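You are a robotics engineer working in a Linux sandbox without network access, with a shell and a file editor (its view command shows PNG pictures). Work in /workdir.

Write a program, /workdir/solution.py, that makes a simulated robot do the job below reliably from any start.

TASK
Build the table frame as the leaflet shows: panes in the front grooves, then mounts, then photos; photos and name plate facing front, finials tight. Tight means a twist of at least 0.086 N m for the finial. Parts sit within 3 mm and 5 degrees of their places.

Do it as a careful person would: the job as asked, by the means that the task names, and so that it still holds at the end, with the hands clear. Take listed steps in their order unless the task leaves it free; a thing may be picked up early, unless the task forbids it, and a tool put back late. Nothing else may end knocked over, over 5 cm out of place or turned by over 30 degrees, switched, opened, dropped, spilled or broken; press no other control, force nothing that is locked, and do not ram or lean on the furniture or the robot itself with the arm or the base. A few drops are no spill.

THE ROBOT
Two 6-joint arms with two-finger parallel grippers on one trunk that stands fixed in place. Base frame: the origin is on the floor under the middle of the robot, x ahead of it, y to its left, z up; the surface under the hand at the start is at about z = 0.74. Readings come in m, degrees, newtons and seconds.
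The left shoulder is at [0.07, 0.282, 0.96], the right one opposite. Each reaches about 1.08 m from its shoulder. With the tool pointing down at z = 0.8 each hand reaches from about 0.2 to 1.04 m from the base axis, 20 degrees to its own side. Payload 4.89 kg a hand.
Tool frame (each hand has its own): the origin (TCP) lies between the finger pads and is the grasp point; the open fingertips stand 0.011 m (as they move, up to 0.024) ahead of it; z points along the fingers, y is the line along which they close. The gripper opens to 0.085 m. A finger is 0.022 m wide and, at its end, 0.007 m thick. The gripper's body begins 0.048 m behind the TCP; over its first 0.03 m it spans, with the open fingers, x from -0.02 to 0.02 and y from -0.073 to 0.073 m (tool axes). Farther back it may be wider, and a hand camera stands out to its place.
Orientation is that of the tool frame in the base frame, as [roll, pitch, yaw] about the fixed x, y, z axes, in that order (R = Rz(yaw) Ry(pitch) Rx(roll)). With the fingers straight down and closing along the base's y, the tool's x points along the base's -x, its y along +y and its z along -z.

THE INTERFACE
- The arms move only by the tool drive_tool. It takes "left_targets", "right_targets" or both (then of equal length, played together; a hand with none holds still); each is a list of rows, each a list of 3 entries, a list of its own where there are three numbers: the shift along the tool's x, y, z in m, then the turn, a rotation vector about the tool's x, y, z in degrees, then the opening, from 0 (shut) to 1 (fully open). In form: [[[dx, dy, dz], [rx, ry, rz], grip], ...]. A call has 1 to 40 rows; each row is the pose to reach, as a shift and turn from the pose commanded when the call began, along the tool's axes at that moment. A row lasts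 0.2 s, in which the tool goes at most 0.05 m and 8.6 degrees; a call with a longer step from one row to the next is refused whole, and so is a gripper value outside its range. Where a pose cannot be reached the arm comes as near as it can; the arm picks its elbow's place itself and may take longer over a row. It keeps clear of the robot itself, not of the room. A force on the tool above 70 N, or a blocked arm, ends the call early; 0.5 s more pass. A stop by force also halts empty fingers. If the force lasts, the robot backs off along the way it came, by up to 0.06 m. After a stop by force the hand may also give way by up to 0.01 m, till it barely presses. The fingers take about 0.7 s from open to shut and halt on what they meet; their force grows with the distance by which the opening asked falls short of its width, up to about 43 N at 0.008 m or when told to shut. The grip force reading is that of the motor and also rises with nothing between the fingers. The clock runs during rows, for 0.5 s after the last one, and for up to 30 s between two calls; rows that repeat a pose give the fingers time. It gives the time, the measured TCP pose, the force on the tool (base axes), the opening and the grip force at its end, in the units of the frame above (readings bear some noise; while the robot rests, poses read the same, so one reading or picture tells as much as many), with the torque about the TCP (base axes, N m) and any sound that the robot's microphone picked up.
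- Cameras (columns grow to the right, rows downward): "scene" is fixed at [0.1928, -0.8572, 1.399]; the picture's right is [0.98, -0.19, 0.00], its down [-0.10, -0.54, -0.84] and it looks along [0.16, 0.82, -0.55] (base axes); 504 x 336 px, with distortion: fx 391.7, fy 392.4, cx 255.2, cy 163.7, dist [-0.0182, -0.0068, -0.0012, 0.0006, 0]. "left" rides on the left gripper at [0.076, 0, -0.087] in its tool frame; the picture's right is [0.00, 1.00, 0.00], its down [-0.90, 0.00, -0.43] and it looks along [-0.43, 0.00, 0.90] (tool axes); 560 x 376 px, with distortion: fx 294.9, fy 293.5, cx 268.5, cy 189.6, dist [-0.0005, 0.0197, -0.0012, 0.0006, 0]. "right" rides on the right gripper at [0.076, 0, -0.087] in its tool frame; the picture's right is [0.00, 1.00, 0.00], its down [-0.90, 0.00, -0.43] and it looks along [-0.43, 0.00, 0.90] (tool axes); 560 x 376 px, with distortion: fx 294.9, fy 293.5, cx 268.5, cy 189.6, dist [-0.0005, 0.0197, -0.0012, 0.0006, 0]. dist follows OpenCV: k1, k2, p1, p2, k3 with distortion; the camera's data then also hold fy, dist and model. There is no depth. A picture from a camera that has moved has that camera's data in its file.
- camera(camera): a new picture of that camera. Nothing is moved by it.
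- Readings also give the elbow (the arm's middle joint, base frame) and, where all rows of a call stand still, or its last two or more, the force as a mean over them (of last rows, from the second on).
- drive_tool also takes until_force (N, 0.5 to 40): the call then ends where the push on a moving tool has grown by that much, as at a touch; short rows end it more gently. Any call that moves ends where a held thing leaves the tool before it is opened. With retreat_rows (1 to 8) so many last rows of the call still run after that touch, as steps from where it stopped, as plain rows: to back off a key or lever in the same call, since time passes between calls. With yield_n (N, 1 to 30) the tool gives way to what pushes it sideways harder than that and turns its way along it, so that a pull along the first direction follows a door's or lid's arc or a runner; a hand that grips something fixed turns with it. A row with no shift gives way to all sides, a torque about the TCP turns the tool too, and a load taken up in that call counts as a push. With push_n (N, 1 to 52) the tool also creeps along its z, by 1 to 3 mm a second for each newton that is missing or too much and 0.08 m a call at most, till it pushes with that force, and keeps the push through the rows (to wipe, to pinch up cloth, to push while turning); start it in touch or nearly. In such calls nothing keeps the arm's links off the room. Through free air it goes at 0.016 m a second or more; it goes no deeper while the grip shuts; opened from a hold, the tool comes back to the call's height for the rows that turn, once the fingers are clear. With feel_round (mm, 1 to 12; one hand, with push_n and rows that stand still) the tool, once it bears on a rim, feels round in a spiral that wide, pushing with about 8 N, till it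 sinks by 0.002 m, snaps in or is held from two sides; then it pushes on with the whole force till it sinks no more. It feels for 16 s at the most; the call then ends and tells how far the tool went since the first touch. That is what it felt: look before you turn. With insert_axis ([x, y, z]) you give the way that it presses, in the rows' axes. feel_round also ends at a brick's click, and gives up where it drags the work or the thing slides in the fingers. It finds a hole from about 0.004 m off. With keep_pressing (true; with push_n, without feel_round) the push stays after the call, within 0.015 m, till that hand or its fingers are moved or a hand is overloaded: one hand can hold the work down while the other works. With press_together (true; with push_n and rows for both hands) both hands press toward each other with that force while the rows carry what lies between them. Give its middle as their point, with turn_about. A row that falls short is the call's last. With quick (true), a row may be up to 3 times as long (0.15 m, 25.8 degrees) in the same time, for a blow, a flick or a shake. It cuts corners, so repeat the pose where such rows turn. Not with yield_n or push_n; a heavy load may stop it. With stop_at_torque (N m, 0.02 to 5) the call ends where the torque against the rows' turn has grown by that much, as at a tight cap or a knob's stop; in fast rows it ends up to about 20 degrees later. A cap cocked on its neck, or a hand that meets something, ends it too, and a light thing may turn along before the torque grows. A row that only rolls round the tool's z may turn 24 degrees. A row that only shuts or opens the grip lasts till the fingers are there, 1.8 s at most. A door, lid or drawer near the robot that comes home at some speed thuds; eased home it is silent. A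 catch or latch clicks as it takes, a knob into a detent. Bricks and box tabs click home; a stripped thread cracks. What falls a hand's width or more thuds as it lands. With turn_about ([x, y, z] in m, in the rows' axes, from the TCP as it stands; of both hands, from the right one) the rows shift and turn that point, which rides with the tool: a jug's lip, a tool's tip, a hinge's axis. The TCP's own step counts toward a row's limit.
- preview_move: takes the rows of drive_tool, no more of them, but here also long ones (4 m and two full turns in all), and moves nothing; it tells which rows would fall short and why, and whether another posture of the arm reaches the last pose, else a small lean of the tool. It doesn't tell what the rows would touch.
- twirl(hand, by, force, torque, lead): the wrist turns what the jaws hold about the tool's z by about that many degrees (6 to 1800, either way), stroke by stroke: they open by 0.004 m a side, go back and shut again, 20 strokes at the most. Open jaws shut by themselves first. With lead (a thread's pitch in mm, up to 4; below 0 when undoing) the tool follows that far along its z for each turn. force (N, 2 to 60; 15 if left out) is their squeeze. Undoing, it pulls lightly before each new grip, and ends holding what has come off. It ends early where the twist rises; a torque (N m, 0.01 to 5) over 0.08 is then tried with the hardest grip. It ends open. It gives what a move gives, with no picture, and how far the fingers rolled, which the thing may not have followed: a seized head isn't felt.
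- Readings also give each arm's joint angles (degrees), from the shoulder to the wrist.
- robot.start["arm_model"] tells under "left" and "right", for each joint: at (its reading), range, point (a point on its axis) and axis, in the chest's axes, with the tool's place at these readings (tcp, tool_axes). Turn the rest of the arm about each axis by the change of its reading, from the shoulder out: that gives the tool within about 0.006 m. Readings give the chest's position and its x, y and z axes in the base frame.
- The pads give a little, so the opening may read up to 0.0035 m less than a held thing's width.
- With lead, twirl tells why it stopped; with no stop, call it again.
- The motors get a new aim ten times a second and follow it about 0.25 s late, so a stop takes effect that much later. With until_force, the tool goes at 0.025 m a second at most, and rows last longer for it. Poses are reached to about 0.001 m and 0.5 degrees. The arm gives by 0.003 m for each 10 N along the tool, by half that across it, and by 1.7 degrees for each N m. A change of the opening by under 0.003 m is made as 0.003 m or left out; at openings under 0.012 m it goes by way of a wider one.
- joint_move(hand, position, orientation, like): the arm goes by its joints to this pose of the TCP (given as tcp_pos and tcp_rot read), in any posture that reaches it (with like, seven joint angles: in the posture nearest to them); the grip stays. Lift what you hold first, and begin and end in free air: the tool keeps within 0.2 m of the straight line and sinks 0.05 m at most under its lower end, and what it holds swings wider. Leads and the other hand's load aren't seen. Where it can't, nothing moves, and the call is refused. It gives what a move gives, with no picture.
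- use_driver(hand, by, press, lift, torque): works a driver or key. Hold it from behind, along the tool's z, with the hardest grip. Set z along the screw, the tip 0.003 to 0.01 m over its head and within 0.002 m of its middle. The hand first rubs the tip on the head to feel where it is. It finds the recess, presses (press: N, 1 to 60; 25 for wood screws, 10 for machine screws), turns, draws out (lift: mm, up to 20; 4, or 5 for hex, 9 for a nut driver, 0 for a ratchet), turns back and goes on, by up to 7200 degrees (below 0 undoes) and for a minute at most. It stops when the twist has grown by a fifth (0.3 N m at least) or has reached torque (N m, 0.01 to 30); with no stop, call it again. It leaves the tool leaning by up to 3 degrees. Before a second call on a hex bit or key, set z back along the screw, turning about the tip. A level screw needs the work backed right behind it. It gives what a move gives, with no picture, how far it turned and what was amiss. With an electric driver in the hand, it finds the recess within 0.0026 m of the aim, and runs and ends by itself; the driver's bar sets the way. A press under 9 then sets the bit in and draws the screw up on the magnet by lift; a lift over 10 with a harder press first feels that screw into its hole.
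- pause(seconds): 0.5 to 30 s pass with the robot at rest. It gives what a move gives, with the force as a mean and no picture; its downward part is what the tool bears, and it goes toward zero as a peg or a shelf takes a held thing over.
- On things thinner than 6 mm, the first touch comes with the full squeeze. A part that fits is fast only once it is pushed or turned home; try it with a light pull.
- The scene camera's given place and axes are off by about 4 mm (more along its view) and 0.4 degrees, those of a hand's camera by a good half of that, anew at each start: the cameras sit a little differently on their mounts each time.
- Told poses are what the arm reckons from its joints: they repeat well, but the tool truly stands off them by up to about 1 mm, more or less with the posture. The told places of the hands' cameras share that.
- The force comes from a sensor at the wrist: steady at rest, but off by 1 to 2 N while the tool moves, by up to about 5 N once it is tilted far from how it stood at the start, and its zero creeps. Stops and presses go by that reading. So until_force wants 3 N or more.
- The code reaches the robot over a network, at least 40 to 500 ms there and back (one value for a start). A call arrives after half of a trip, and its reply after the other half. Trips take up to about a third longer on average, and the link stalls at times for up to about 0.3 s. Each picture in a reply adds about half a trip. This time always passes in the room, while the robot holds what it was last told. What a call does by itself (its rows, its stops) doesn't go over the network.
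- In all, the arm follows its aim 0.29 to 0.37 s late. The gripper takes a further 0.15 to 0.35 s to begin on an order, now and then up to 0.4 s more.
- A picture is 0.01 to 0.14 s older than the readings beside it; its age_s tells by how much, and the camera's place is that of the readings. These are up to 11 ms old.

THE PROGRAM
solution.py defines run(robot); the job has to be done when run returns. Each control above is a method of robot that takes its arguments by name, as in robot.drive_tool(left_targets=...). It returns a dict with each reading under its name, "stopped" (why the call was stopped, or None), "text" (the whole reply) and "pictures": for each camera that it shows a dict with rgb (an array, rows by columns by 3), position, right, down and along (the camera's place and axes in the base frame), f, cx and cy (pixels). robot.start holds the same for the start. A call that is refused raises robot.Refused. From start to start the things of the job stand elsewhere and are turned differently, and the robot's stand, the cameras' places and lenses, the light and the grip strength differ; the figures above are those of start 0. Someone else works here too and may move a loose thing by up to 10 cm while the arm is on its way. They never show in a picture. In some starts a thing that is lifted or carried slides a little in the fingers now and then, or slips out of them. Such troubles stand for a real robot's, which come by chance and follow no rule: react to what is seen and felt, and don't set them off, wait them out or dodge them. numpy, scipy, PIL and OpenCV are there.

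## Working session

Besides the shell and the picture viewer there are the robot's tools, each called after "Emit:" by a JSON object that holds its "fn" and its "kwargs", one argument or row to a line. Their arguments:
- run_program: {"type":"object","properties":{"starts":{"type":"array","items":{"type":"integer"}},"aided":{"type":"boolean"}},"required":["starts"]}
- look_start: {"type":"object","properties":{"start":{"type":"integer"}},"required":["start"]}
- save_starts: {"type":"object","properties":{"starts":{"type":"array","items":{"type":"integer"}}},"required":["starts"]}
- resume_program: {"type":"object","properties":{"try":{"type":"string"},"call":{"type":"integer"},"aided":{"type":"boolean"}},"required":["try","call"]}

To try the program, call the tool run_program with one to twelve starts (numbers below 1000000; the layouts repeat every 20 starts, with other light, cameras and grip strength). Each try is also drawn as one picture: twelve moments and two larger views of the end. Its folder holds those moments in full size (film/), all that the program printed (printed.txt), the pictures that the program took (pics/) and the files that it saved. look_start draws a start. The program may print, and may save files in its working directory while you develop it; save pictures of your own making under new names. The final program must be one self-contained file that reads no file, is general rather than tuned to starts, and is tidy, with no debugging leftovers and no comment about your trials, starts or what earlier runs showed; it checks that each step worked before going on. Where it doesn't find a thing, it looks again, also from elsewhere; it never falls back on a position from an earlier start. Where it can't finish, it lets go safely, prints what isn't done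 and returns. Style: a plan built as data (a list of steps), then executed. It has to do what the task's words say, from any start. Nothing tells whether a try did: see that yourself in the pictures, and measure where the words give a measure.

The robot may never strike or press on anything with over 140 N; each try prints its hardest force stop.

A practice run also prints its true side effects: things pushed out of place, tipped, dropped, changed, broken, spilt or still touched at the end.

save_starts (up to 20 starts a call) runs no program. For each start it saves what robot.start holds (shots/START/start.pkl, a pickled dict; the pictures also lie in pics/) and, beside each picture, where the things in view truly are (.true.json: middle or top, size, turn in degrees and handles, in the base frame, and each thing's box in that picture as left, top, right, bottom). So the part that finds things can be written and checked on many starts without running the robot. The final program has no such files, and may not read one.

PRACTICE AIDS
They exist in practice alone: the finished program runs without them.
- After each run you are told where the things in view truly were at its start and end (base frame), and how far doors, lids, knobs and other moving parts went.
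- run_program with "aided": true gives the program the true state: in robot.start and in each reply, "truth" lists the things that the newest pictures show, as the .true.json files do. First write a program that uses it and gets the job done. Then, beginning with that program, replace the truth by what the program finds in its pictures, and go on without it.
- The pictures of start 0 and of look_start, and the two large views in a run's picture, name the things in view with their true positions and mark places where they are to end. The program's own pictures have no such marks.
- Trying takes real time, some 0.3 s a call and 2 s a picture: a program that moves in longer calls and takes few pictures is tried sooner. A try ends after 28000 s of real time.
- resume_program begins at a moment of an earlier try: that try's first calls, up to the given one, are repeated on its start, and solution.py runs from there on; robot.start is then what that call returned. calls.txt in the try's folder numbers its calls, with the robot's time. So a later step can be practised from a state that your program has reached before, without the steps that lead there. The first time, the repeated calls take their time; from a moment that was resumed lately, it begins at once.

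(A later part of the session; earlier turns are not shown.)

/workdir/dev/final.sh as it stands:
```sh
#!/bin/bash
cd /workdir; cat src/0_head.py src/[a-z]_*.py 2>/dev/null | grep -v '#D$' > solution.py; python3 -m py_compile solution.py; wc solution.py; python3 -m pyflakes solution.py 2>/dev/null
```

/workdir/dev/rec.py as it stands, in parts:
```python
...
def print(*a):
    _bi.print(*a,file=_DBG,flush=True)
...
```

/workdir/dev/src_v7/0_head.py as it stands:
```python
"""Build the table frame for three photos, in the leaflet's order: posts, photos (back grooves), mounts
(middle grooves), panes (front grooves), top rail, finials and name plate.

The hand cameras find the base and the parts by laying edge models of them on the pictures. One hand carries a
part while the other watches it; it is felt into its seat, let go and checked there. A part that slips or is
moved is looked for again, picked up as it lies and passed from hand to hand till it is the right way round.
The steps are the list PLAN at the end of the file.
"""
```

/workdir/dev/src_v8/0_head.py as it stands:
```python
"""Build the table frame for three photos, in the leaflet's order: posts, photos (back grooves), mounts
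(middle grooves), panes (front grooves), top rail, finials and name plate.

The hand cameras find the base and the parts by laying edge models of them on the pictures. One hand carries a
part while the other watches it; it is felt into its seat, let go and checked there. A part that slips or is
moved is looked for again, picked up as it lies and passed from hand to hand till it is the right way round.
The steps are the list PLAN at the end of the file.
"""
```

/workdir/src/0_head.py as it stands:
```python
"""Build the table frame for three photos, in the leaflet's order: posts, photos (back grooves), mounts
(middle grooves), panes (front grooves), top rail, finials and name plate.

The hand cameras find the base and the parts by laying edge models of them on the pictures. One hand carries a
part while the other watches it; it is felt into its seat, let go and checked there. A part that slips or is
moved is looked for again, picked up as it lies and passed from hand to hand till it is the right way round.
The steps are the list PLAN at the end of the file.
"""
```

```bash
cd /workdir && cat runs/034_start165/dbg.txt | cut -c1-170 | grep -vE "VIEWS|locate|levelled" | head -150
```

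```text
  sought mount [168.54  67.17 -28.71] [  0.89 -89.99   0.89] True
  push left [89.13  5.92 -9.99] (60, array([-0.02,  1.  ,  0.  ]), 36.74234183885547, 88.9)
  down [-0.2  -2.38  0.04  0.09  0.   -0.17] [-0.1 -1.   0.2]
  wedged [-42.36  -2.31   2.2    0.08   0.2   -0.37] [-0.1 -2.1 -0.6]
  raise 0 4.0 85.4 [ 1.8 -4.  -1.1] [  1.12 -86.98   0.2 ]
  raise 0 6.2 85.3 [ 0.5 -6.2 -1. ] [  1.62 -86.98   0.5 ]
  raise 3 5.8 85.1 [ 0.5 -5.9 -1.5] [  1.72 -86.88   3.9 ]
  raise 6 5.9 84.9 [ 0.4 -6.  -1. ] [  1.42 -86.58   8.6 ]
  raise 12 5.6 84.6 [ 0.3 -5.8 -0.4] [  1.62 -85.18  17.7 ]
  raise 18 5.9 84.4 [ 0.6 -6.2  0.1] [  1.42 -83.18  26.2 ]
  raise 24 -0.4 83.2 [-0.7 -0.1 -1.1] [  1.52 -76.88  33.8 ]
  raise 30 0.1 82.0 [-0.7 -0.9 -1.3] [  1.52 -72.08  41.5 ]
  raise 36 -0.7 81.9 [ 0.1  0.  -1.2] [  1.42 -66.68  47.6 ]
mount 3: the mount slid off the fingertips
  sought mount [168.55 107.23 -28.7 ] [  1.65 -89.99   1.65] True
  push left [90.19 44.65 -9.98] (60, array([-0.04,  1.  ,  0.  ]), 0, 88.9)
  down [ 0.74  0.91 -0.1   0.01  0.1   0.1 ] [ 0.  -0.3 -0.4]
  wedged [-4.17  0.63 -0.09 -0.01  0.2  -0.1 ] [-0.2 -2.3 -0.5]
  raise 0 3.8 85.4 [-0.2 -3.8 -0.6] [  3.28 -86.84  -0.  ]
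  raise 0 7.2 85.4 [ 0.  -7.2  0.2] [  3.28 -86.74  -0.3 ]
  raise 3 6.3 85.3 [ 0.6 -6.3 -0.5] [  3.68 -86.24   3.9 ]
  raise 6 5.9 85.1 [ 0.6 -6.  -0.9] [  3.38 -85.94   9.2 ]
  raise 12 6.3 85.0 [ 0.8 -6.4  0. ] [  3.18 -84.54  18.1 ]
  raise 18 4.8 84.6 [ 0.5 -5.1 -0.1] [  3.08 -82.24  27.1 ]
  raise 24 7.5 84.7 [ 0.3 -7.5  1.7] [  2.88 -79.24  35.5 ]
  raise 30 7.3 84.7 [ 0.2 -7.2  2.1] [  3.08 -74.84  43.7 ]
  raise 36 6.9 84.7 [ 0.  -6.7  2.6] [  2.68 -70.24  50.7 ]
  raise 42 4.9 84.4 [ 0.6 -4.4  2.4] [  2.28 -64.34  58.2 ]
  raise 48 6.0 84.2 [-0.6 -4.8  3.8] [  2.38 -58.34  64.4 ]
  raise 54 6.3 84.1 [ 0.1 -4.9  4.2] [  1.98 -50.64  70.2 ]
  raise 60 6.8 84.0 [-0.8 -4.5  5.3] [  1.58 -43.14  75.2 ]
  raise 66 6.1 83.9 [-0.3 -3.5  5.1] [  1.08 -35.24  79.3 ]
  raise 72 7.7 84.0 [-0.8 -3.8  6.9] [  0.98 -26.84  82.2 ]
  raise 78 5.4 83.7 [-0.7 -1.9  5.1] [  0.78 -18.64  84.5 ]
  raise 84 6.8 83.7 [-0.6 -2.1  6.6] [-0.22 -9.24 85.7 ]
  raise 90 7.0 83.7 [-0.9 -0.9  7. ] [ 0.18 -0.14 86.4 ]
mount 3: the mount could not be gripped as it lay, and has been shifted
  sought mount [167.23 155.29  14.48] [ 69.93 -67.09 -65.56] True
  room 3.0 left [  0.    51.45  63.5   69.28  69.28 -69.28] (15, 2.6) [-0.   -0.02 -1.  ]
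  take mount 2.4 [-1.57 -0.62  0.48  0.08 -0.36  0.04] [-0.3 -0.9 -0.3] 35.0
  gripped 135
  lifted 137 2.4 [-0.3 -0.2 -1.4] [ -1.58   1.52 -79.59   0.08  -0.36   0.04]
  watch 0.59 [ 0.11 -1.22 -0.77 -1.29 -0.17 -0.11] 2.4 141
  watch 0.66 [0.03 3.16 1.48 2.6  0.1  0.01] 2.4 146
  examine [1.28 1.28 1.28 1.28] [ 64.75   0.15  48.59 -67.95 -68.16  70.05]
  hand over [   0.      0.    135.01  127.28 -127.28   -0.  ] (20, 2.6) [ 421.66   -6.58 1144.24  100.23  100.37  -42.43]
  take mount 2.4 [ 0.04  0.06  1.05 -0.17 -0.27 -0.44] [-2.6  0.7  1.8] 35.3
  watch 0.65 [ 0.02  0.01 -0.08 -0.16 -0.02 -0.06] 2.4 162
  steady 2 False [-0.09 -0.59  0.19 -0.42 -0.03 -0.23]
  probe (0, 0) True [ -0.09  -0.72 128.59  -0.52  -0.03  -0.23] [-1.  -0.2  2.5]
  watch 0.7 [ 0.03 -0.19  0.   -0.17 -0.01 -0.02] 2.4 171
  steady 2 False [ 0.11 -0.21 -0.23  0.39  0.47 -0.23]
  probe (0, 0) True [  0.51  -0.   129.47   0.39   0.47  -0.23] [-1.   0.   2.1]
  watch 0.72 [-0.   -0.05 -0.92 -0.14 -0.01 -0.02] 2.4 180
  steady 2 False [ 0.13 -0.47 -0.4  -0.24 -0.14  0.29]
  probe (0.5, 0) True [  0.83  -0.37 128.    -0.24  -0.14   0.29] [-1.1 -0.1  2.3]
  watch 0.72 [-0.1  -0.1  -0.13 -0.13  0.05  0.01] 2.4 189
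  steady 0 False [ 0.05 -0.19 -0.23  0.1  -0.13  0.27]
  probe (-0.5, 0) True [ -0.25  -0.09 128.37   0.1   -0.13   0.27] [-0.8  0.6  2.4]
  watch 0.71 [ 0.01 -0.19 -0.38 -0.23 -0.01  0.05] 2.4 196
  steady 0 False [ 0.16 -0.34 -0.35 -0.07 -0.13 -0.2 ]
  probe (0, 0.8) False [  0.26   0.47 120.55  -0.07  -0.13  -0.2 ] [-0.6  0.5  1.8]
  lower [-0.51  0.52 18.05 -0.07 -0.13 -0.2 ] [-0.6 -0.2  1.9]
  confirm mount 0.75 [ 0.75 -0.99  0.21 -0.05 -0.09 -0.09] 206 1408.9
STEP DONE
UNDONE ['mount 3', 'pane 1', 'pane 2', 'pane 3', 'rail 1', 'finial 2', 'finial 1', 'finial 3', 'finial 4', 'name plate 1']
```

```bash
cd /workdir && cp -r src dev/src_v9; bash dev/final.sh; awk 'length>120' solution.py; grep -nE "print\(|open\(|REC|#D|snapshot" solution.py; cp solution.py dev/final_v9.py
```

```text
  2169  13247 105809 solution.py
2145:            print(f"{step.kind} {step.place + 1}: {trouble}")
2164:        print(f"Stopping: {trouble}")
2169:    print("Not done: " + ", ".join(undone) if undone else "The frame is built.")
```

Emit:
{"fn": "run_program", "kwargs": {
  "starts": [228,229,230,231,232,233,234,235,236,237,238,239]
}}

```text
start 228: the program ran to its end; ended at 1829 s after 639 calls; force stops 0; side effects: none; picture: runs/035_start228/film.png
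truly, at the start (base frame, m): end post middle [0.317, 0.2, 0.835], turned -90.0 degrees; double grooved post middle [0.417, 0.2, 0.835], turned -90.0 degrees; double grooved post middle [0.417, -0.3, 0.835], turned -90.0 degrees; end post middle [0.317, -0.3, 0.835], turned -90.0 degrees; small window mount middle [0.562, 0.315, 0.815], turned -90.0 degrees; hill photo middle [0.417, -0.422, 0.815], turned -90.0 degrees; small pane middle [0.387, 0.315, 0.815], turned -90.0 degrees; small window mount middle [0.562, 0.195, 0.815], turned -90.0 degrees; boat photo middle [0.532, -0.408, 0.815], turned -90.0 degrees; small pane middle [0.472, 0.315, 0.815], turned -90.0 degrees; small window mount middle [0.562, -0.29, 0.815], turned -90.0 degrees; sunset photo middle [0.302, -0.408, 0.815], turned -90.0 degrees; top rail middle [0.342, 0.001, 0.758], turned -92.0 degrees; name plate middle [0.299, -0.05, 0.767], turned -90.0 degrees; finial middle [0.299, 0.09, 0.765], turned -90.0 degrees; finial middle [0.299, 0.03, 0.765], turned -90.0 degrees
truly, at the end (base frame, m): end post middle [0.463, 0.102, 0.845], turned -91.0 degrees; double grooved post middle [0.462, 0.001, 0.845], turned -91.0 degrees; double grooved post middle [0.462, -0.101, 0.845], turned -91.0 degrees; end post middle [0.462, -0.202, 0.845], turned 87.0 degrees; small pane middle [0.455, -0.152, 0.845], turned -90.0 degrees; small window mount middle [0.462, -0.152, 0.845], turned -90.0 degrees; hill photo middle [0.469, 0.051, 0.845], turned -90.0 degrees; small pane middle [0.456, -0.051, 0.845], turned -89.0 degrees; small window mount middle [0.462, 0.051, 0.845], turned -90.0 degrees; boat photo middle [0.469, -0.051, 0.845], turned -90.0 degrees; small pane middle [0.455, 0.051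, 0.845], turned -90.0 degrees; small window mount middle [0.463, -0.05, 0.845], turned -89.0 degrees; sunset photo middle [0.469, -0.152, 0.845], turned -90.0 degrees; top rail middle [0.462, -0.049, 0.916], turned -90.0 degrees; name plate middle [0.434, -0.05, 0.788], turned -90.0 degrees; finial middle [0.463, 0.102, 0.935], turned -55.0 degrees
finial 3: the fingers did not get hold of the finial
The frame is built.

start 229: the program ran to its end; ended at 1867 s after 652 calls; force stops 0; side effects: none; picture: runs/035_start229/film.png
truly, at the start (base frame, m): end post middle [0.317, 0.2, 0.835], turned -90.0 degrees; double grooved post middle [0.417, 0.2, 0.835], turned -90.0 degrees; double grooved post middle [0.417, -0.3, 0.835], turned -90.0 degrees; end post middle [0.317, -0.3, 0.835], turned -90.0 degrees; small pane middle [0.302, 0.315, 0.815], turned -90.0 degrees; small window mount middle [0.562, 0.315, 0.815], turned -90.0 degrees; hill photo middle [0.417, -0.422, 0.815], turned -90.0 degrees; small pane middle [0.387, 0.315, 0.815], turned -90.0 degrees; small window mount middle [0.562, 0.195, 0.815], turned -90.0 degrees; boat photo middle [0.532, -0.408, 0.815], turned -90.0 degrees; small pane middle [0.472, 0.315, 0.815], turned -90.0 degrees; small window mount middle [0.562, -0.29, 0.815], turned -90.0 degrees; sunset photo middle [0.302, -0.408, 0.815], turned -90.0 degrees; top rail middle [0.359, -0.05, 0.758], turned -90.0 degrees; name plate middle [0.299, -0.05, 0.767], turned -90.0 degrees; finial middle [0.286, 0.136, 0.762], turned -13.0 degrees
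truly, at the end (base frame, m): end post middle [0.463, 0.102, 0.845], turned -90.0 degrees; double grooved post middle [0.462, 0.001, 0.845], turned -91.0 degrees; double grooved post middle [0.462, -0.1, 0.845], turned -91.0 degrees; end post middle [0.462, -0.202, 0.845], turned 88.0 degrees; small pane middle [0.455, -0.152, 0.845], turned -90.0 degrees; small window mount middle [0.462, -0.151, 0.845], turned -90.0 degrees; hill photo middle [0.469, 0.05, 0.845], turned -90.0 degrees; small pane middle [0.455, -0.05, 0.845], turned -89.0 degrees; small window mount middle [0.463, 0.052, 0.845], turned -90.0 degrees; boat photo middle [0.469, -0.05, 0.845], turned -89.0 degrees; small pane middle [0.456, 0.052, 0.845], turned -90.0 degrees; small window mount middle [0.462, -0.049, 0.845], turned -89.0 degrees; sunset photo middle [0.469, -0.151, 0.845], turned -90.0 degrees; top rail middle [0.463, -0.049, 0.916], turned -90.0 degrees; name plate middle [0.434, -0.05, 0.788], turned -90.0 degrees; finial middle [0.463, 0.102, 0.935], turned 164.0 degrees
finial 1: the fingers did not get hold of the finial
The frame is built.

start 230: the program ran to its end; ended at 1742 s after 586 calls; force stops 0; side effects: none; picture: runs/035_start230/film.png
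truly, at the start (base frame, m): end post middle [0.317, 0.2, 0.835], turned -90.0 degrees; double grooved post middle [0.417, 0.2, 0.835], turned -90.0 degrees; double grooved post middle [0.417, -0.3, 0.835], turned -90.0 degrees; end post middle [0.317, -0.3, 0.835], turned -90.0 degrees; small pane middle [0.302, 0.315, 0.815], turned -90.0 degrees; small window mount middle [0.562, 0.315, 0.815], turned -90.0 degrees; hill photo middle [0.417, -0.422, 0.815], turned -90.0 degrees; small pane middle [0.387, 0.315, 0.815], turned -90.0 degrees; small window mount middle [0.562, 0.195, 0.815], turned -90.0 degrees; boat photo middle [0.532, -0.408, 0.815], turned -90.0 degrees; small pane middle [0.472, 0.315, 0.815], turned -90.0 degrees; small window mount middle [0.562, -0.29, 0.815], turned -90.0 degrees; sunset photo middle [0.302, -0.408, 0.815], turned -90.0 degrees; top rail middle [0.359, -0.05, 0.758], turned -90.0 degrees; name plate middle [0.299, -0.05, 0.767], turned -90.0 degrees; finial middle [0.311, 0.14, 0.762], turned 92.0 degrees
truly, at the end (base frame, m): end post middle [0.462, 0.102, 0.845], turned -92.0 degrees; double grooved post middle [0.462, 0.001, 0.845], turned -91.0 degrees; double grooved post middle [0.462, -0.101, 0.845], turned -90.0 degrees; end post middle [0.462, -0.202, 0.845], turned 88.0 degrees; small pane middle [0.456, -0.152, 0.845], turned -90.0 degrees; small window mount middle [0.463, -0.152, 0.845], turned -90.0 degrees; hill photo middle [0.469, 0.051, 0.845], turned -90.0 degrees; small pane middle [0.456, -0.05, 0.845], turned -89.0 degrees; small window mount middle [0.463, 0.051, 0.845], turned -90.0 degrees; boat photo middle [0.469, -0.05, 0.845], turned -89.0 degrees; small pane middle [0.456, 0.052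, 0.845], turned -90.0 degrees; small window mount middle [0.462, -0.05, 0.845], turned -89.0 degrees; sunset photo middle [0.469, -0.152, 0.845], turned -90.0 degrees; top rail middle [0.462, -0.05, 0.916], turned -90.0 degrees; name plate middle [0.434, -0.049, 0.788], turned -90.0 degrees; finial middle [0.462, 0.102, 0.935], turned 130.0 degrees
The frame is built.

start 231: the program ran to its end; ended at 1765 s after 581 calls; force stops 0; side effects: none; picture: runs/035_start231/film.png
truly, at the start (base frame, m): end post middle [0.317, 0.25, 0.835], turned -90.0 degrees; double grooved post middle [0.417, 0.25, 0.835], turned -90.0 degrees; double grooved post middle [0.417, -0.25, 0.835], turned -90.0 degrees; end post middle [0.317, -0.25, 0.835], turned -90.0 degrees; small pane middle [0.302, 0.365, 0.815], turned -90.0 degrees; small window mount middle [0.562, 0.365, 0.815], turned -90.0 degrees; hill photo middle [0.417, -0.372, 0.815], turned -90.0 degrees; small pane middle [0.387, 0.365, 0.815], turned -90.0 degrees; small window mount middle [0.562, 0.245, 0.815], turned -90.0 degrees; boat photo middle [0.532, -0.358, 0.815], turned -90.0 degrees; small pane middle [0.472, 0.365, 0.815], turned -90.0 degrees; small window mount middle [0.562, -0.24, 0.815], turned -90.0 degrees; sunset photo middle [0.302, -0.358, 0.815], turned -90.0 degrees; top rail middle [0.378, -0.042, 0.758], turned -87.0 degrees; name plate middle [0.299, 0.0, 0.767], turned -90.0 degrees; finial middle [0.288, 0.207, 0.762], turned -151.0 degrees
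truly, at the end (base frame, m): end post middle [0.462, 0.152, 0.845], turned -93.0 degrees; double grooved post middle [0.462, 0.05, 0.845], turned -92.0 degrees; double grooved post middle [0.462, -0.051, 0.845], turned -93.0 degrees; end post middle [0.462, -0.152, 0.845], turned 87.0 degrees; small pane middle [0.455, -0.102, 0.845], turned -90.0 degrees; small window mount middle [0.461, -0.102, 0.845], turned -90.0 degrees; hill photo middle [0.468, 0.101, 0.845], turned -90.0 degrees; small pane middle [0.455, 0.0, 0.845], turned -90.0 degrees; small window mount middle [0.461, 0.102, 0.845], turned -90.0 degrees; boat photo middle [0.468, 0.0, 0.845], turned -90.0 degrees; small pane middle [0.455, 0.102, 0.845], turned -90.0 degrees; small window mount middle [0.461, -0.001, 0.845], turned -90.0 degrees; sunset photo middle [0.468, -0.101, 0.845], turned -90.0 degrees; top rail middle [0.461, 0.001, 0.916], turned -90.0 degrees; name plate middle [0.434, 0.0, 0.788], turned -90.0 degrees; finial middle [0.462, 0.152, 0.935], turned 122.0 degrees
The frame is built.

start 232: the program ran to its end; ended at 1978 s after 683 calls; force stops 0; side effects: none; picture: runs/035_start232/film.png
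truly, at the start (base frame, m): end post middle [0.317, 0.2, 0.835], turned -90.0 degrees; double grooved post middle [0.417, 0.2, 0.835], turned -90.0 degrees; double grooved post middle [0.417, -0.3, 0.835], turned -90.0 degrees; end post middle [0.317, -0.3, 0.835], turned -90.0 degrees; small pane middle [0.302, 0.315, 0.815], turned -90.0 degrees; small window mount middle [0.562, 0.315, 0.815], turned -90.0 degrees; hill photo middle [0.417, -0.422, 0.815], turned -90.0 degrees; small pane middle [0.387, 0.315, 0.815], turned -90.0 degrees; small window mount middle [0.562, 0.195, 0.815], turned -90.0 degrees; boat photo middle [0.532, -0.408, 0.815], turned -90.0 degrees; small pane middle [0.472, 0.315, 0.815], turned -90.0 degrees; small window mount middle [0.562, -0.29, 0.815], turned -90.0 degrees; sunset photo middle [0.302, -0.408, 0.815], turned -90.0 degrees; top rail middle [0.359, -0.05, 0.758], turned -90.0 degrees; name plate middle [0.299, -0.05, 0.767], turned -90.0 degrees; finial middle [0.299, 0.09, 0.765], turned -90.0 degrees
truly, at the end (base frame, m): end post middle [0.462, 0.102, 0.845], turned -92.0 degrees; double grooved post middle [0.462, 0.001, 0.845], turned -92.0 degrees; double grooved post middle [0.462, -0.1, 0.845], turned -92.0 degrees; end post middle [0.462, -0.202, 0.845], turned 90.0 degrees; small pane middle [0.455, -0.15, 0.845], turned -89.0 degrees; small window mount middle [0.462, -0.151, 0.845], turned -89.0 degrees; hill photo middle [0.469, 0.051, 0.845], turned -90.0 degrees; small pane middle [0.456, -0.05, 0.845], turned -89.0 degrees; small window mount middle [0.462, 0.052, 0.845], turned -90.0 degrees; boat photo middle [0.469, -0.051, 0.845], turned -90.0 degrees; small pane middle [0.456, 0.052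, 0.845], turned -90.0 degrees; small window mount middle [0.462, -0.049, 0.845], turned -89.0 degrees; sunset photo middle [0.469, -0.152, 0.845], turned -89.0 degrees; top rail middle [0.463, -0.051, 0.916], turned -90.0 degrees; name plate middle [0.434, -0.049, 0.788], turned -90.0 degrees; finial middle [0.462, 0.001, 0.935], turned 63.0 degrees
pane 3: the pane slipped out of the fingers
finial 2: the finial slipped out of the fingers
The frame is built.

start 233: the program ran to its end; ended at 1933 s after 647 calls; force stops 0; side effects: none; picture: runs/035_start233/film.png
truly, at the start (base frame, m): end post middle [0.317, 0.2, 0.835], turned -90.0 degrees; double grooved post middle [0.417, 0.2, 0.835], turned -90.0 degrees; double grooved post middle [0.417, -0.3, 0.835], turned -90.0 degrees; end post middle [0.317, -0.3, 0.835], turned -90.0 degrees; small pane middle [0.302, 0.315, 0.815], turned -90.0 degrees; small window mount middle [0.562, 0.315, 0.815], turned -90.0 degrees; hill photo middle [0.417, -0.422, 0.815], turned -90.0 degrees; small pane middle [0.387, 0.315, 0.815], turned -90.0 degrees; small window mount middle [0.562, 0.195, 0.815], turned -90.0 degrees; boat photo middle [0.532, -0.408, 0.815], turned -90.0 degrees; small pane middle [0.472, 0.315, 0.815], turned -90.0 degrees; small window mount middle [0.562, -0.29, 0.815], turned -90.0 degrees; sunset photo middle [0.302, -0.408, 0.815], turned -90.0 degrees; top rail middle [0.359, -0.05, 0.758], turned -90.0 degrees; name plate middle [0.299, -0.05, 0.767], turned -90.0 degrees; finial middle [0.299, 0.09, 0.765], turned -90.0 degrees
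truly, at the end (base frame, m): end post middle [0.462, 0.102, 0.845], turned -90.0 degrees; double grooved post middle [0.462, 0.001, 0.845], turned -91.0 degrees; double grooved post middle [0.462, -0.101, 0.845], turned -92.0 degrees; end post middle [0.462, -0.202, 0.845], turned 88.0 degrees; small pane middle [0.455, -0.151, 0.845], turned -89.0 degrees; small window mount middle [0.462, -0.151, 0.845], turned -89.0 degrees; hill photo middle [0.469, 0.05, 0.845], turned -90.0 degrees; small pane middle [0.455, -0.05, 0.845], turned -89.0 degrees; small window mount middle [0.462, 0.05, 0.845], turned -90.0 degrees; boat photo middle [0.469, -0.05, 0.845], turned -89.0 degrees; small pane middle [0.456, 0.051, 0.845], turned -90.0 degrees; small window mount middle [0.462, -0.05, 0.845], turned -89.0 degrees; sunset photo middle [0.469, -0.151, 0.845], turned -89.0 degrees; top rail middle [0.462, -0.05, 0.916], turned -90.0 degrees; name plate middle [0.434, -0.05, 0.788], turned -90.0 degrees; finial middle [0.462, 0.001, 0.935], turned -60.0 degrees
boat photo 2: the boat photo slipped out of the fingers
finial 1: the finial slipped out of the fingers
The frame is built.

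start 234: the program ran to its end; ended at 2247 s after 807 calls; force stops 0; side effects: none; picture: runs/035_start234/film.png
truly, at the start (base frame, m): end post middle [0.317, 0.2, 0.835], turned -90.0 degrees; double grooved post middle [0.417, 0.2, 0.835], turned -90.0 degrees; double grooved post middle [0.417, -0.3, 0.835], turned -90.0 degrees; end post middle [0.317, -0.3, 0.835], turned -90.0 degrees; small pane middle [0.302, 0.315, 0.815], turned -90.0 degrees; small window mount middle [0.562, 0.315, 0.815], turned -90.0 degrees; hill photo middle [0.417, -0.422, 0.815], turned -90.0 degrees; small pane middle [0.387, 0.315, 0.815], turned -90.0 degrees; small window mount middle [0.562, 0.195, 0.815], turned -90.0 degrees; boat photo middle [0.532, -0.408, 0.815], turned -90.0 degrees; small pane middle [0.472, 0.315, 0.815], turned -90.0 degrees; small window mount middle [0.562, -0.29, 0.815], turned -90.0 degrees; sunset photo middle [0.302, -0.408, 0.815], turned -90.0 degrees; top rail middle [0.359, -0.05, 0.758], turned -90.0 degrees; name plate middle [0.299, -0.05, 0.767], turned -90.0 degrees; finial middle [0.299, 0.09, 0.765], turned -90.0 degrees
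truly, at the end (base frame, m): end post middle [0.462, 0.102, 0.845], turned -92.0 degrees; double grooved post middle [0.462, 0.001, 0.845], turned -92.0 degrees; double grooved post middle [0.462, -0.1, 0.845], turned -92.0 degrees; end post middle [0.462, -0.202, 0.845], turned 88.0 degrees; small pane middle [0.456, -0.152, 0.845], turned -90.0 degrees; small window mount middle [0.462, -0.151, 0.845], turned -90.0 degrees; hill photo middle [0.469, 0.051, 0.845], turned -89.0 degrees; small pane middle [0.456, -0.05, 0.845], turned -90.0 degrees; small window mount middle [0.463, 0.052, 0.845], turned -90.0 degrees; boat photo middle [0.469, -0.05, 0.845], turned -90.0 degrees; small pane middle [0.456, 0.052, 0.845], turned -90.0 degrees; small window mount middle [0.462, -0.049, 0.845], turned -90.0 degrees; sunset photo middle [0.469, -0.152, 0.845], turned -90.0 degrees; top rail middle [0.463, -0.051, 0.916], turned -90.0 degrees; name plate middle [0.434, -0.05, 0.788], turned -91.0 degrees; finial middle [0.462, -0.202, 0.935], turned -162.0 degrees
finial 4: the finial slipped out of the fingers
name plate 1: the name plate slipped out of the fingers
name plate 1: the name plate does not go in
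The frame is built.

start 235: the program ran to its end; ended at 975 s after 346 calls; force stops 0; side effects: none; picture: runs/035_start235/film.png
truly, at the start (base frame, m): end post middle [0.317, 0.15, 0.835], turned -90.0 degrees; double grooved post middle [0.417, 0.15, 0.835], turned -90.0 degrees; double grooved post middle [0.417, -0.35, 0.835], turned -90.0 degrees; end post middle [0.317, -0.35, 0.835], turned -90.0 degrees; small pane middle [0.302, 0.265, 0.815], turned -90.0 degrees; small window mount middle [0.562, 0.265, 0.815], turned -90.0 degrees; hill photo middle [0.417, -0.472, 0.815], turned -90.0 degrees; small pane middle [0.387, 0.265, 0.815], turned -90.0 degrees; small window mount middle [0.562, 0.145, 0.815], turned -90.0 degrees; boat photo middle [0.532, -0.458, 0.815], turned -90.0 degrees; small pane middle [0.472, 0.265, 0.815], turned -90.0 degrees; small window mount middle [0.562, -0.34, 0.815], turned -90.0 degrees; sunset photo middle [0.302, -0.458, 0.815], turned -90.0 degrees; top rail middle [0.359, -0.1, 0.758], turned -90.0 degrees; name plate middle [0.299, -0.1, 0.767], turned -90.0 degrees; finial middle [0.297, 0.09, 0.762], turned 98.0 degrees
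truly, at the end (base frame, m): end post middle [0.342, 0.181, 0.835], turned -87.0 degrees; double grooved post middle [0.442, 0.186, 0.835], turned -87.0 degrees; double grooved post middle [0.409, -0.341, 0.763], turned 3.0 degrees; end post middle [0.431, -0.338, 0.763], turned -179.0 degrees; small pane middle [0.322, 0.296, 0.815], turned -87.0 degrees; small window mount middle [0.584, 0.307, 0.816], turned -87.0 degrees; hill photo middle [0.471, -0.435, 0.815], turned -87.0 degrees; small pane middle [0.407, 0.299, 0.815], turned -87.0 degrees; small window mount middle [0.589, 0.188, 0.816], turned -87.0 degrees; boat photo middle [0.585, -0.416, 0.815], turned -87.0 degrees; small pane middle [0.492, 0.303, 0.815], turned -87.0 degrees; small window mount middle [0.609, -0.297, 0.815], turned -87.0 degrees; sunset photo middle [0.355, -0.427, 0.815], turned -87.0 degrees; top rail middle [0.396, -0.066, 0.758], turned -87.0 degrees; name plate middle [0.336, -0.069, 0.767], turned -87.0 degrees; finial middle [0.326, 0.117, 0.763], turned -80.0 degrees
end post 4: the end post slipped out of the fingers
end post 4: the end post does not sit right
end post 4: the end post does not sit right
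end post 4: the fingers met something on the way to the end post
end post 4: the fingers met something on the way to the end post
end post 4: the fingers met something on the way to the end post
end post 4: the fingers met something on the way to the end post
end post 4: the fingers met something on the way to the end post
end post 4: the fingers met something on the way to the end post
end post 4: the fingers met something on the way to the end post
end post 4: the fingers met something on the way to the end post
end post 4: the fingers met something on the way to the end post
Stopping: the end post could not be fitted in 12 attempts
Not done: end post 4, double post 2, end post 1, hill photo 1, boat photo 2, sunset photo 3, mount 1, mount 2, mount 3, pane 1, pane 2, pane 3, rail 1, finial 2, finial 1, finial 3, finial 4, name plate 1

start 236: the program ran to its end; ended at 1730 s after 552 calls; force stops 0; side effects: none; picture: runs/035_start236/film.png
truly, at the start (base frame, m): end post middle [0.317, 0.2, 0.835], turned -90.0 degrees; double grooved post middle [0.417, 0.2, 0.835], turned -90.0 degrees; double grooved post middle [0.417, -0.3, 0.835], turned -90.0 degrees; end post middle [0.317, -0.3, 0.835], turned -90.0 degrees; small pane middle [0.302, 0.315, 0.815], turned -90.0 degrees; small window mount middle [0.562, 0.315, 0.815], turned -90.0 degrees; hill photo middle [0.417, -0.422, 0.815], turned -90.0 degrees; small pane middle [0.387, 0.315, 0.815], turned -90.0 degrees; small window mount middle [0.562, 0.195, 0.815], turned -90.0 degrees; boat photo middle [0.532, -0.408, 0.815], turned -90.0 degrees; small pane middle [0.472, 0.315, 0.815], turned -90.0 degrees; small window mount middle [0.562, -0.29, 0.815], turned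 -90.0 degrees; sunset photo middle [0.302, -0.408, 0.815], turned -90.0 degrees; top rail middle [0.381, -0.082, 0.758], turned 85.0 degrees; name plate middle [0.299, -0.05, 0.767], turned -90.0 degrees; finial middle [0.288, 0.134, 0.762], turned 137.0 degrees
truly, at the end (base frame, m): end post middle [0.463, 0.101, 0.845], turned -92.0 degrees; double grooved post middle [0.462, 0.0, 0.845], turned -92.0 degrees; double grooved post middle [0.462, -0.101, 0.845], turned -92.0 degrees; end post middle [0.462, -0.202, 0.845], turned 88.0 degrees; small pane middle [0.456, -0.151, 0.845], turned -90.0 degrees; small window mount middle [0.462, -0.152, 0.845], turned -90.0 degrees; hill photo middle [0.469, 0.051, 0.845], turned -90.0 degrees; small pane middle [0.456, -0.05, 0.845], turned -90.0 degrees; small window mount middle [0.463, 0.051, 0.845], turned -90.0 degrees; boat photo middle [0.469, -0.05, 0.845], turned -90.0 degrees; small pane middle [0.456, 0.051, 0.845], turned -90.0 degrees; small window mount middle [0.463, -0.05, 0.845], turned -90.0 degrees; sunset photo middle [0.469, -0.152, 0.845], turned -90.0 degrees; top rail middle [0.462, -0.049, 0.916], turned 90.0 degrees; name plate middle [0.434, -0.051, 0.788], turned -90.0 degrees; finial middle [0.463, 0.101, 0.935], turned 129.0 degrees
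The frame is built.

start 237: the program ran to its end; ended at 1793 s after 574 calls; force stops 0; side effects: none; picture: runs/035_start237/film.png
truly, at the start (base frame, m): end post middle [0.317, 0.2, 0.835], turned -90.0 degrees; double grooved post middle [0.417, 0.2, 0.835], turned -90.0 degrees; double grooved post middle [0.417, -0.3, 0.835], turned -90.0 degrees; end post middle [0.317, -0.3, 0.835], turned -90.0 degrees; small pane middle [0.302, 0.315, 0.815], turned -90.0 degrees; small window mount middle [0.562, 0.315, 0.815], turned -90.0 degrees; hill photo middle [0.417, -0.422, 0.815], turned -90.0 degrees; small pane middle [0.387, 0.315, 0.815], turned -90.0 degrees; small window mount middle [0.562, 0.195, 0.815], turned -90.0 degrees; boat photo middle [0.532, -0.408, 0.815], turned -90.0 degrees; small pane middle [0.472, 0.315, 0.815], turned -90.0 degrees; small window mount middle [0.562, -0.29, 0.815], turned -90.0 degrees; sunset photo middle [0.302, -0.408, 0.815], turned -90.0 degrees; top rail middle [0.359, -0.05, 0.758], turned -90.0 degrees; name plate middle [0.299, -0.05, 0.767], turned -90.0 degrees; finial middle [0.299, 0.09, 0.765], turned -90.0 degrees
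truly, at the end (base frame, m): end post middle [0.462, 0.102, 0.845], turned -92.0 degrees; double grooved post middle [0.462, 0.001, 0.845], turned -92.0 degrees; double grooved post middle [0.462, -0.101, 0.845], turned -92.0 degrees; end post middle [0.462, -0.202, 0.845], turned 90.0 degrees; small pane middle [0.456, -0.152, 0.845], turned -90.0 degrees; small window mount middle [0.462, -0.151, 0.845], turned -90.0 degrees; hill photo middle [0.469, 0.051, 0.845], turned -90.0 degrees; small pane middle [0.456, -0.05, 0.845], turned -89.0 degrees; small window mount middle [0.462, 0.051, 0.845], turned -90.0 degrees; boat photo middle [0.469, -0.05, 0.845], turned -89.0 degrees; small pane middle [0.456, 0.052, 0.845], turned -90.0 degrees; small window mount middle [0.462, -0.05, 0.845], turned -89.0 degrees; sunset photo middle [0.469, -0.152, 0.845], turned -90.0 degrees; top rail middle [0.463, -0.05, 0.916], turned -90.0 degrees; name plate middle [0.434, -0.05, 0.788], turned -90.0 degrees; finial middle [0.462, 0.102, 0.935], turned -59.0 degrees
finial 3: the finial is no longer where it was
The frame is built.

start 238: the program ran to its end; ended at 1892 s after 617 calls; force stops 0; side effects: none; picture: runs/035_start238/film.png
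truly, at the start (base frame, m): end post middle [0.317, 0.2, 0.835], turned -90.0 degrees; double grooved post middle [0.417, 0.2, 0.835], turned -90.0 degrees; double grooved post middle [0.417, -0.3, 0.835], turned -90.0 degrees; end post middle [0.317, -0.3, 0.835], turned -90.0 degrees; small pane middle [0.302, 0.315, 0.815], turned -90.0 degrees; small window mount middle [0.562, 0.315, 0.815], turned -90.0 degrees; hill photo middle [0.417, -0.422, 0.815], turned -90.0 degrees; small pane middle [0.387, 0.315, 0.815], turned -90.0 degrees; small window mount middle [0.562, 0.195, 0.815], turned -90.0 degrees; boat photo middle [0.532, -0.408, 0.815], turned -90.0 degrees; small pane middle [0.472, 0.315, 0.815], turned -90.0 degrees; small window mount middle [0.562, -0.29, 0.815], turned -90.0 degrees; sunset photo middle [0.302, -0.408, 0.815], turned -90.0 degrees; top rail middle [0.389, -0.044, 0.758], turned 89.0 degrees; name plate middle [0.299, -0.05, 0.767], turned -90.0 degrees; finial middle [0.288, 0.075, 0.762], turned -121.0 degrees
truly, at the end (base frame, m): end post middle [0.462, 0.102, 0.845], turned -92.0 degrees; double grooved post middle [0.462, 0.001, 0.845], turned -91.0 degrees; double grooved post middle [0.462, -0.101, 0.845], turned -91.0 degrees; end post middle [0.462, -0.202, 0.845], turned 89.0 degrees; small pane middle [0.455, -0.152, 0.845], turned -90.0 degrees; small window mount middle [0.462, -0.152, 0.846], turned -90.0 degrees; hill photo middle [0.468, 0.05, 0.845], turned -90.0 degrees; small pane middle [0.455, -0.05, 0.845], turned -89.0 degrees; small window mount middle [0.462, 0.05, 0.845], turned -89.0 degrees; boat photo middle [0.469, -0.051, 0.845], turned -90.0 degrees; small pane middle [0.455, 0.051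, 0.845], turned -89.0 degrees; small window mount middle [0.462, -0.05, 0.845], turned -89.0 degrees; sunset photo middle [0.468, -0.152, 0.845], turned -90.0 degrees; top rail middle [0.461, -0.05, 0.916], turned 90.0 degrees; name plate middle [0.434, -0.05, 0.788], turned -90.0 degrees; finial middle [0.462, -0.101, 0.935], turned 143.0 degrees
finial 3: the fingers did not get hold of the finial
The frame is built.

start 239: the program ran to its end; ended at 2018 s after 623 calls; force stops 0; side effects: none; picture: runs/035_start239/film.png
truly, at the start (base frame, m): end post middle [0.317, 0.2, 0.835], turned -90.0 degrees; double grooved post middle [0.417, 0.2, 0.835], turned -90.0 degrees; double grooved post middle [0.417, -0.3, 0.835], turned -90.0 degrees; end post middle [0.317, -0.3, 0.835], turned -90.0 degrees; small pane middle [0.302, 0.315, 0.815], turned -90.0 degrees; small window mount middle [0.562, 0.315, 0.815], turned -90.0 degrees; hill photo middle [0.417, -0.422, 0.815], turned -90.0 degrees; small pane middle [0.387, 0.315, 0.815], turned -90.0 degrees; small window mount middle [0.562, 0.195, 0.815], turned -90.0 degrees; boat photo middle [0.532, -0.408, 0.815], turned -90.0 degrees; small pane middle [0.472, 0.315, 0.815], turned -90.0 degrees; small window mount middle [0.562, -0.29, 0.815], turned -90.0 degrees; sunset photo middle [0.302, -0.408, 0.815], turned -90.0 degrees; top rail middle [0.361, -0.009, 0.758], turned -86.0 degrees; name plate middle [0.299, -0.05, 0.767], turned -90.0 degrees; finial middle [0.294, 0.163, 0.762], turned -175.0 degrees
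truly, at the end (base frame, m): end post middle [0.463, 0.102, 0.845], turned -92.0 degrees; double grooved post middle [0.462, 0.0, 0.845], turned -91.0 degrees; double grooved post middle [0.463, -0.101, 0.845], turned -90.0 degrees; end post middle [0.463, -0.203, 0.845], turned 89.0 degrees; small pane middle [0.456, -0.152, 0.845], turned -90.0 degrees; small window mount middle [0.463, -0.153, 0.845], turned -90.0 degrees; hill photo middle [0.469, 0.051, 0.845], turned -90.0 degrees; small pane middle [0.456, -0.05, 0.845], turned -89.0 degrees; small window mount middle [0.462, 0.051, 0.845], turned -90.0 degrees; boat photo middle [0.469, -0.05, 0.845], turned -90.0 degrees; small pane middle [0.456, 0.051, 0.845], turned -90.0 degrees; small window mount middle [0.462, -0.049, 0.845], turned -89.0 degrees; sunset photo middle [0.469, -0.152, 0.845], turned -90.0 degrees; top rail middle [0.462, -0.051, 0.916], turned -90.0 degrees; name plate middle [0.435, -0.051, 0.788], turned -90.0 degrees; finial middle [0.463, 0.102, 0.935], turned 133.0 degrees
finial 4: the finial slipped out of the fingers
The frame is built.
```

View /workdir/runs/035_start235/film.png

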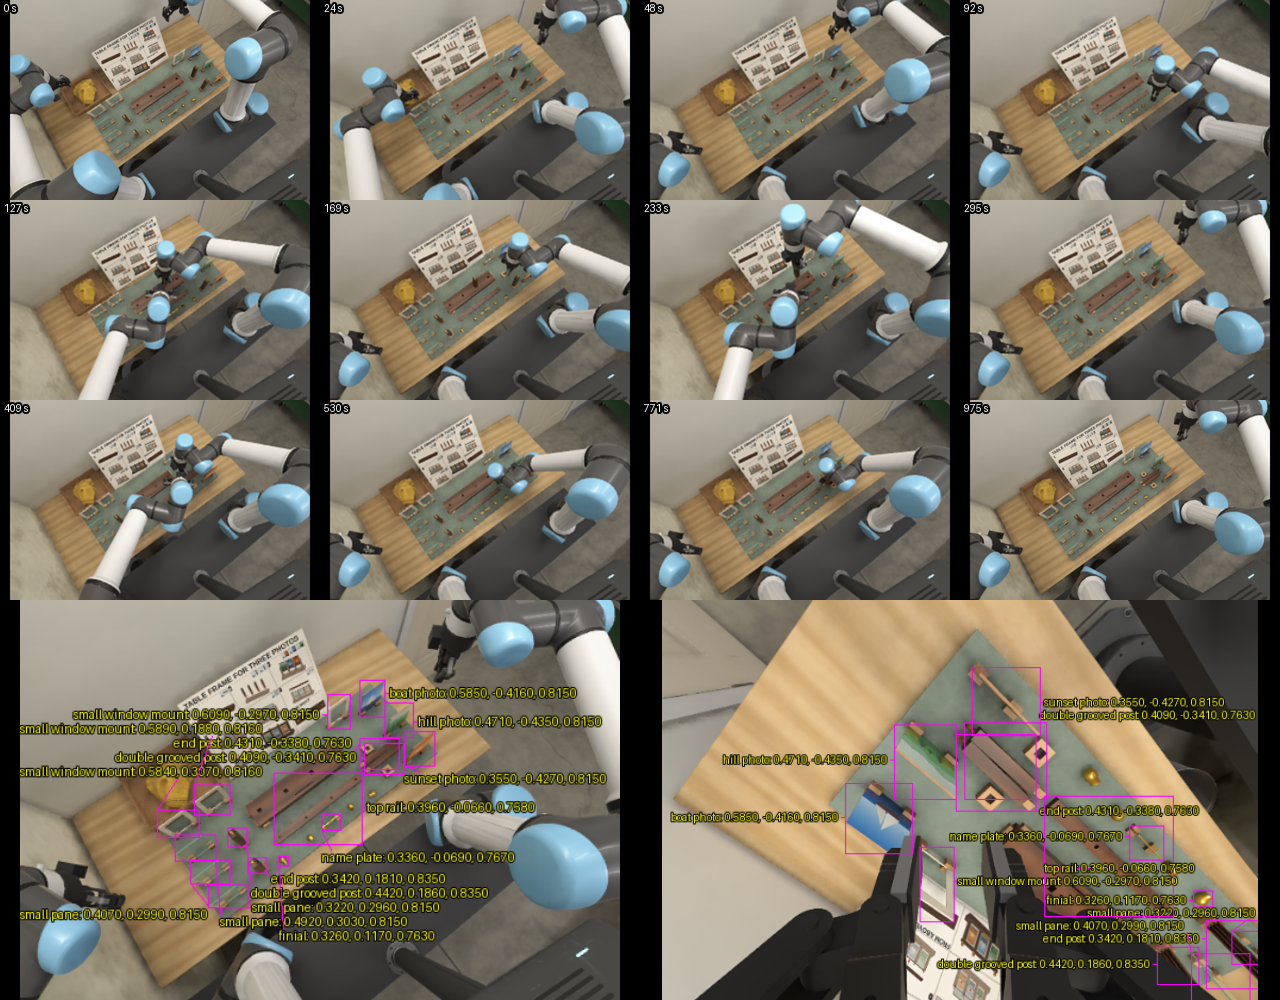

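```bash
cd /workdir; ls runs/035_start235 runs/035_start235/film; ls runs/035_start235/pics | grep png | tr '\n' ' '; echo; awk '{printf "%s:%s:%s ", $1,$2,substr($4,1,3)}' runs/035_start235/calls.txt | cut -c1-3500; cmp solution.py dev/final_v9.py
```

```text
runs/035_start235:
calls.txt
film
film.png
pics
printed.txt
solution.py

runs/035_start235/film:
00_0s.png
01_24s.png
02_48s.png
03_92s.png
04_127s.png
05_169s.png
06_233s.png
07_295s.png
08_409s.png
09_530s.png
10_771s.png
11_975s.png
000_left.png 000_right.png 000_scene.png 004_left.png 006_left.png 009_left.png 011_left.png 014_left.png 016_left.png 018_left.png 021_left.png 023_left.png 027_right.png 030_right.png 032_right.png 035_right.png 037_right.png 039_right.png 042_right.png 044_right.png 048_left.png 051_left.png 053_left.png 058_right.png 061_right.png 063_right.png 066_right.png 068_right.png 077_right.png 079_left.png 090_right.png 092_left.png 096_right.png 098_right.png 113_right.png 115_right.png 117_right.png 120_right.png 122_right.png 124_right.png 131_right.png 134_left.png 137_right.png 140_left.png 144_right.png 147_left.png 158_right.png 160_left.png 167_right.png 169_right.png 171_right.png 173_right.png 175_right.png 177_right.png 184_right.png 187_left.png 190_right.png 192_left.png 197_right.png 199_left.png 210_right.png 212_left.png 218_right.png 220_right.png 223_right.png 225_right.png 227_right.png 229_right.png 238_right.png 240_right.png 242_right.png 244_right.png 246_right.png 249_right.png 258_right.png 260_right.png 262_right.png 264_right.png 266_right.png 268_right.png 277_right.png 279_right.png 281_right.png 283_right.png 285_right.png 287_right.png 296_right.png 298_right.png 300_right.png 302_right.png 304_right.png 306_right.png 315_right.png 317_right.png 319_right.png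 321_right.png 323_right.png 325_right.png 334_right.png 336_right.png 338_right.png 340_right.png 342_right.png 344_right.png 353_right.png 355_right.png 357_right.png 359_right.png 361_right.png 363_right.png 372_right.png 374_right.png 376_right.png 378_right.png 380_right.png 382_right.png 
1:2.7:dri 2:6.0:dri 3:6.1:cam 4:9.8:dri 5:9.8:cam 6:13.4:dri 7:13.5:cam 8:16.2:dri 9:16.3:cam 10:18.7:dri 11:18.7:cam 12:20.6:dri 13:20.7:cam 14:22.4:dri 15:22.5:cam 16:24.3:dri 17:24.4:cam 18:26.3:dri 19:26.4:cam 20:29.8:dri 21:33.5:dri 22:33.5:cam 23:37.1:dri 24:37.2:cam 25:39.9:dri 26:40.0:cam 27:42.4:dri 28:42.5:cam 29:44.2:dri 30:44.3:cam 31:46.0:dri 32:46.1:cam 33:47.9:dri 34:48.0:cam 35:49.9:dri 36:50.0:cam 37:71.0:dri 38:74.8:dri 39:74.8:cam 40:77.6:dri 41:77.7:cam 42:79.8:dri 43:79.9:cam 44:84.7:dri 45:85.8:dri 46:88.7:dri 47:88.8:cam 48:91.6:dri 49:91.6:cam 50:93.8:dri 51:93.9:cam 52:104.7:dri 53:104.8:cam 54:106.9:dri 55:107.0:cam 56:108.5:dri 57:111.5:dri 58:113.2:dri 59:115.1:dri 60:119.0:dri 61:120.3:dri 62:120.4:cam 63:124.8:dri 64:124.8:cam 65:126.7:dri 66:128.2:dri 67:131.3:dri 68:132.8:dri 69:135.4:dri 70:136.9:dri 71:138.6:dri 72:140.6:dri 73:140.6:cam 74:141.8:dri 75:141.9:cam 76:146.4:dri 77:149.1:dri 78:149.2:cam 79:151.3:dri 80:151.4:cam 81:157.5:dri 82:160.4:dri 83:162.2:dri 84:164.1:dri 85:169.4:dri 86:171.5:dri 87:173.1:dri 88:174.6:dri 89:176.5:dri 90:179.2:dri 91:182.2:dri 92:182.2:cam 93:184.2:dri 94:184.3:cam 95:186.6:dri 96:186.7:cam 97:189.5:dri 98:189.5:cam 99:191.3:dri 100:191.4:cam 101:193.3:dri 102:193.4:cam 103:218.5:dri 104:221.4:dri 105:222.9:dri 106:227.3:dri 107:229.6:dri 108:229.7:cam 109:233.2:dri 110:233.3:cam 111:238.1:dri 112:243.8:dri 113:243.9:cam 114:247.2:dri 115:247.3:cam 116:251.9:dri 117:257.8:dri 118:260.1:dri 119:260.2:cam 120:264.9:dri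 121:265.0:cam 122:266.7:dri 123:268.2:dri 124:270.0:dri 125:272.9:dri 126:274.4:dri 127:277.0:dri 128:278.9:dri 129:280.6:dri 130:282.6:dri 131:282.6:cam 132:283.8:dri 133:283.9:cam 134:286.0:dri 135:290.5:dri 136:292.6:dri 137:295.4:dri 138:298.3:dri 139:298.3:cam 140:300.3:dri 141:300.4:cam 142:302.9:dri 143:303.0:cam 144:305.8:dri 145:305.9:cam 146:307.6:dri 147:307.7:cam 148:309.6:dri 149:309.7:cam 150:344.6:dri 151:347.5:dri 152:349.0:dri 153:353.1:dri 154:359.6:dri 155:359.7:cam 156:363.1:dri 157:363.2:cam 158:367.9:dri 159:373.6:dri 160:373.7:cam 161:377.3:dri 162:377.4:cam 163:381.9:dri 164:387.9:dri 165:390.2:dri 166:390.3:cam 167:395.0:dri 168:395.1:cam 169:396.9:dri 170:398.4:dri 171:400.1:dri 172:403.0:dri 173:404.5:dri 174:407.2:dri 175:408.7:dri 176:410.4:dri 177:412.3:dri 178:412.4:cam 179:413.6:dri 180:413.6:cam 181:415.8:dri 182:420.3:dri 183:422.2:dri 184:424.9:dri 185:427.8:dri 186:427.9:cam 187:429.9:dri 188:429.9:cam 189:432.3:dri 190:432.4:cam 191:435.1:dri 192:435.2:cam 193:437.0:dri 194:437.1:cam 195:439.0:dri 196:439.1:cam 197:470.9:dri 198:473.7:dri 199:475.8:dri 200:477.3:dri 201:479.5:dri 202:483.2:dri 203:486.1:dri 204:486.2:cam 205:488.1:dri 206:488.2:cam 207:490.6:dri 208:490.6:cam 209:493.4:dri 210:493.5:cam 211:495.2:dri 212:495.3:cam 213:497.3:dri 214:497.4:cam 215:530.1:dri 216:532.3:dri 217:534.4:dri 218:535.9:dri 219:537.9:dri 220:541.6:dri 221:544.5:dri 222:544.6:cam 223:546.5:dri 224:546.6:cam 225:549.0:dri 226:549.0:cam 227:551.8:dri 228:551.9:cam 229:553.6:dri 230:553.7:cam 231:555.7:dri 232:555.8:cam 233:588.5:dri 234:591.1:dri 235:593.2:dri 236:594.7:dri 237:596.6:dri 238:600.4:dri 239:603.3:dri 240:603.4:cam 241:605.3:dri 242:605.4:cam 243:607.8:dri 244:607.8:cam 245:610.6:dri 246:610.7:cam 247:612.4:dri 248:612.5:cam 249:614.5:dri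 250:614.5:cam 251:647.2:dri 252:649.8:dri 253:652.0:dri 254:653.5:dri 255:655.6:dri 256:661.5:dri 257:664.4:dri 258:664.5:cam 259:666.5:dri 260:666.5:cam 261:668.9:dri 262:669.0:
```

```bash
cd /workdir && python3 - <<'P'
import cv2,numpy as np,glob
f=sorted(glob.glob('runs/035_start235/film/*.png'))
ims=[cv2.imread(f[i]) for i in (0,1,5,6,7,11)]
print(ims[0].shape)
ims=[cv2.resize(i,(640,427),interpolation=cv2.INTER_CUBIC) for i in ims]
cv2.imwrite('v/a.png',np.vstack([np.hstack(ims[i:i+2]) for i in (0,2,4)]))
d='runs/035_start235/pics/'
names=['090_right','092_left','096_right','098_right','113_right','120_right','131_right','134_left','137_right','140_left','144_right','147_left']
ims=[]
for n in names:
    im=cv2.resize(cv2.imread(d+n+'.png'),(480,322)); cv2.putText(im,n,(5,20),0,0.7,(0,255,255),2); ims.append(im)
cv2.imwrite('v/b.png',np.vstack([np.hstack(ims[i:i+3]) for i in (0,3,6,9)]))
P
```

```text
(400, 640, 3)
```

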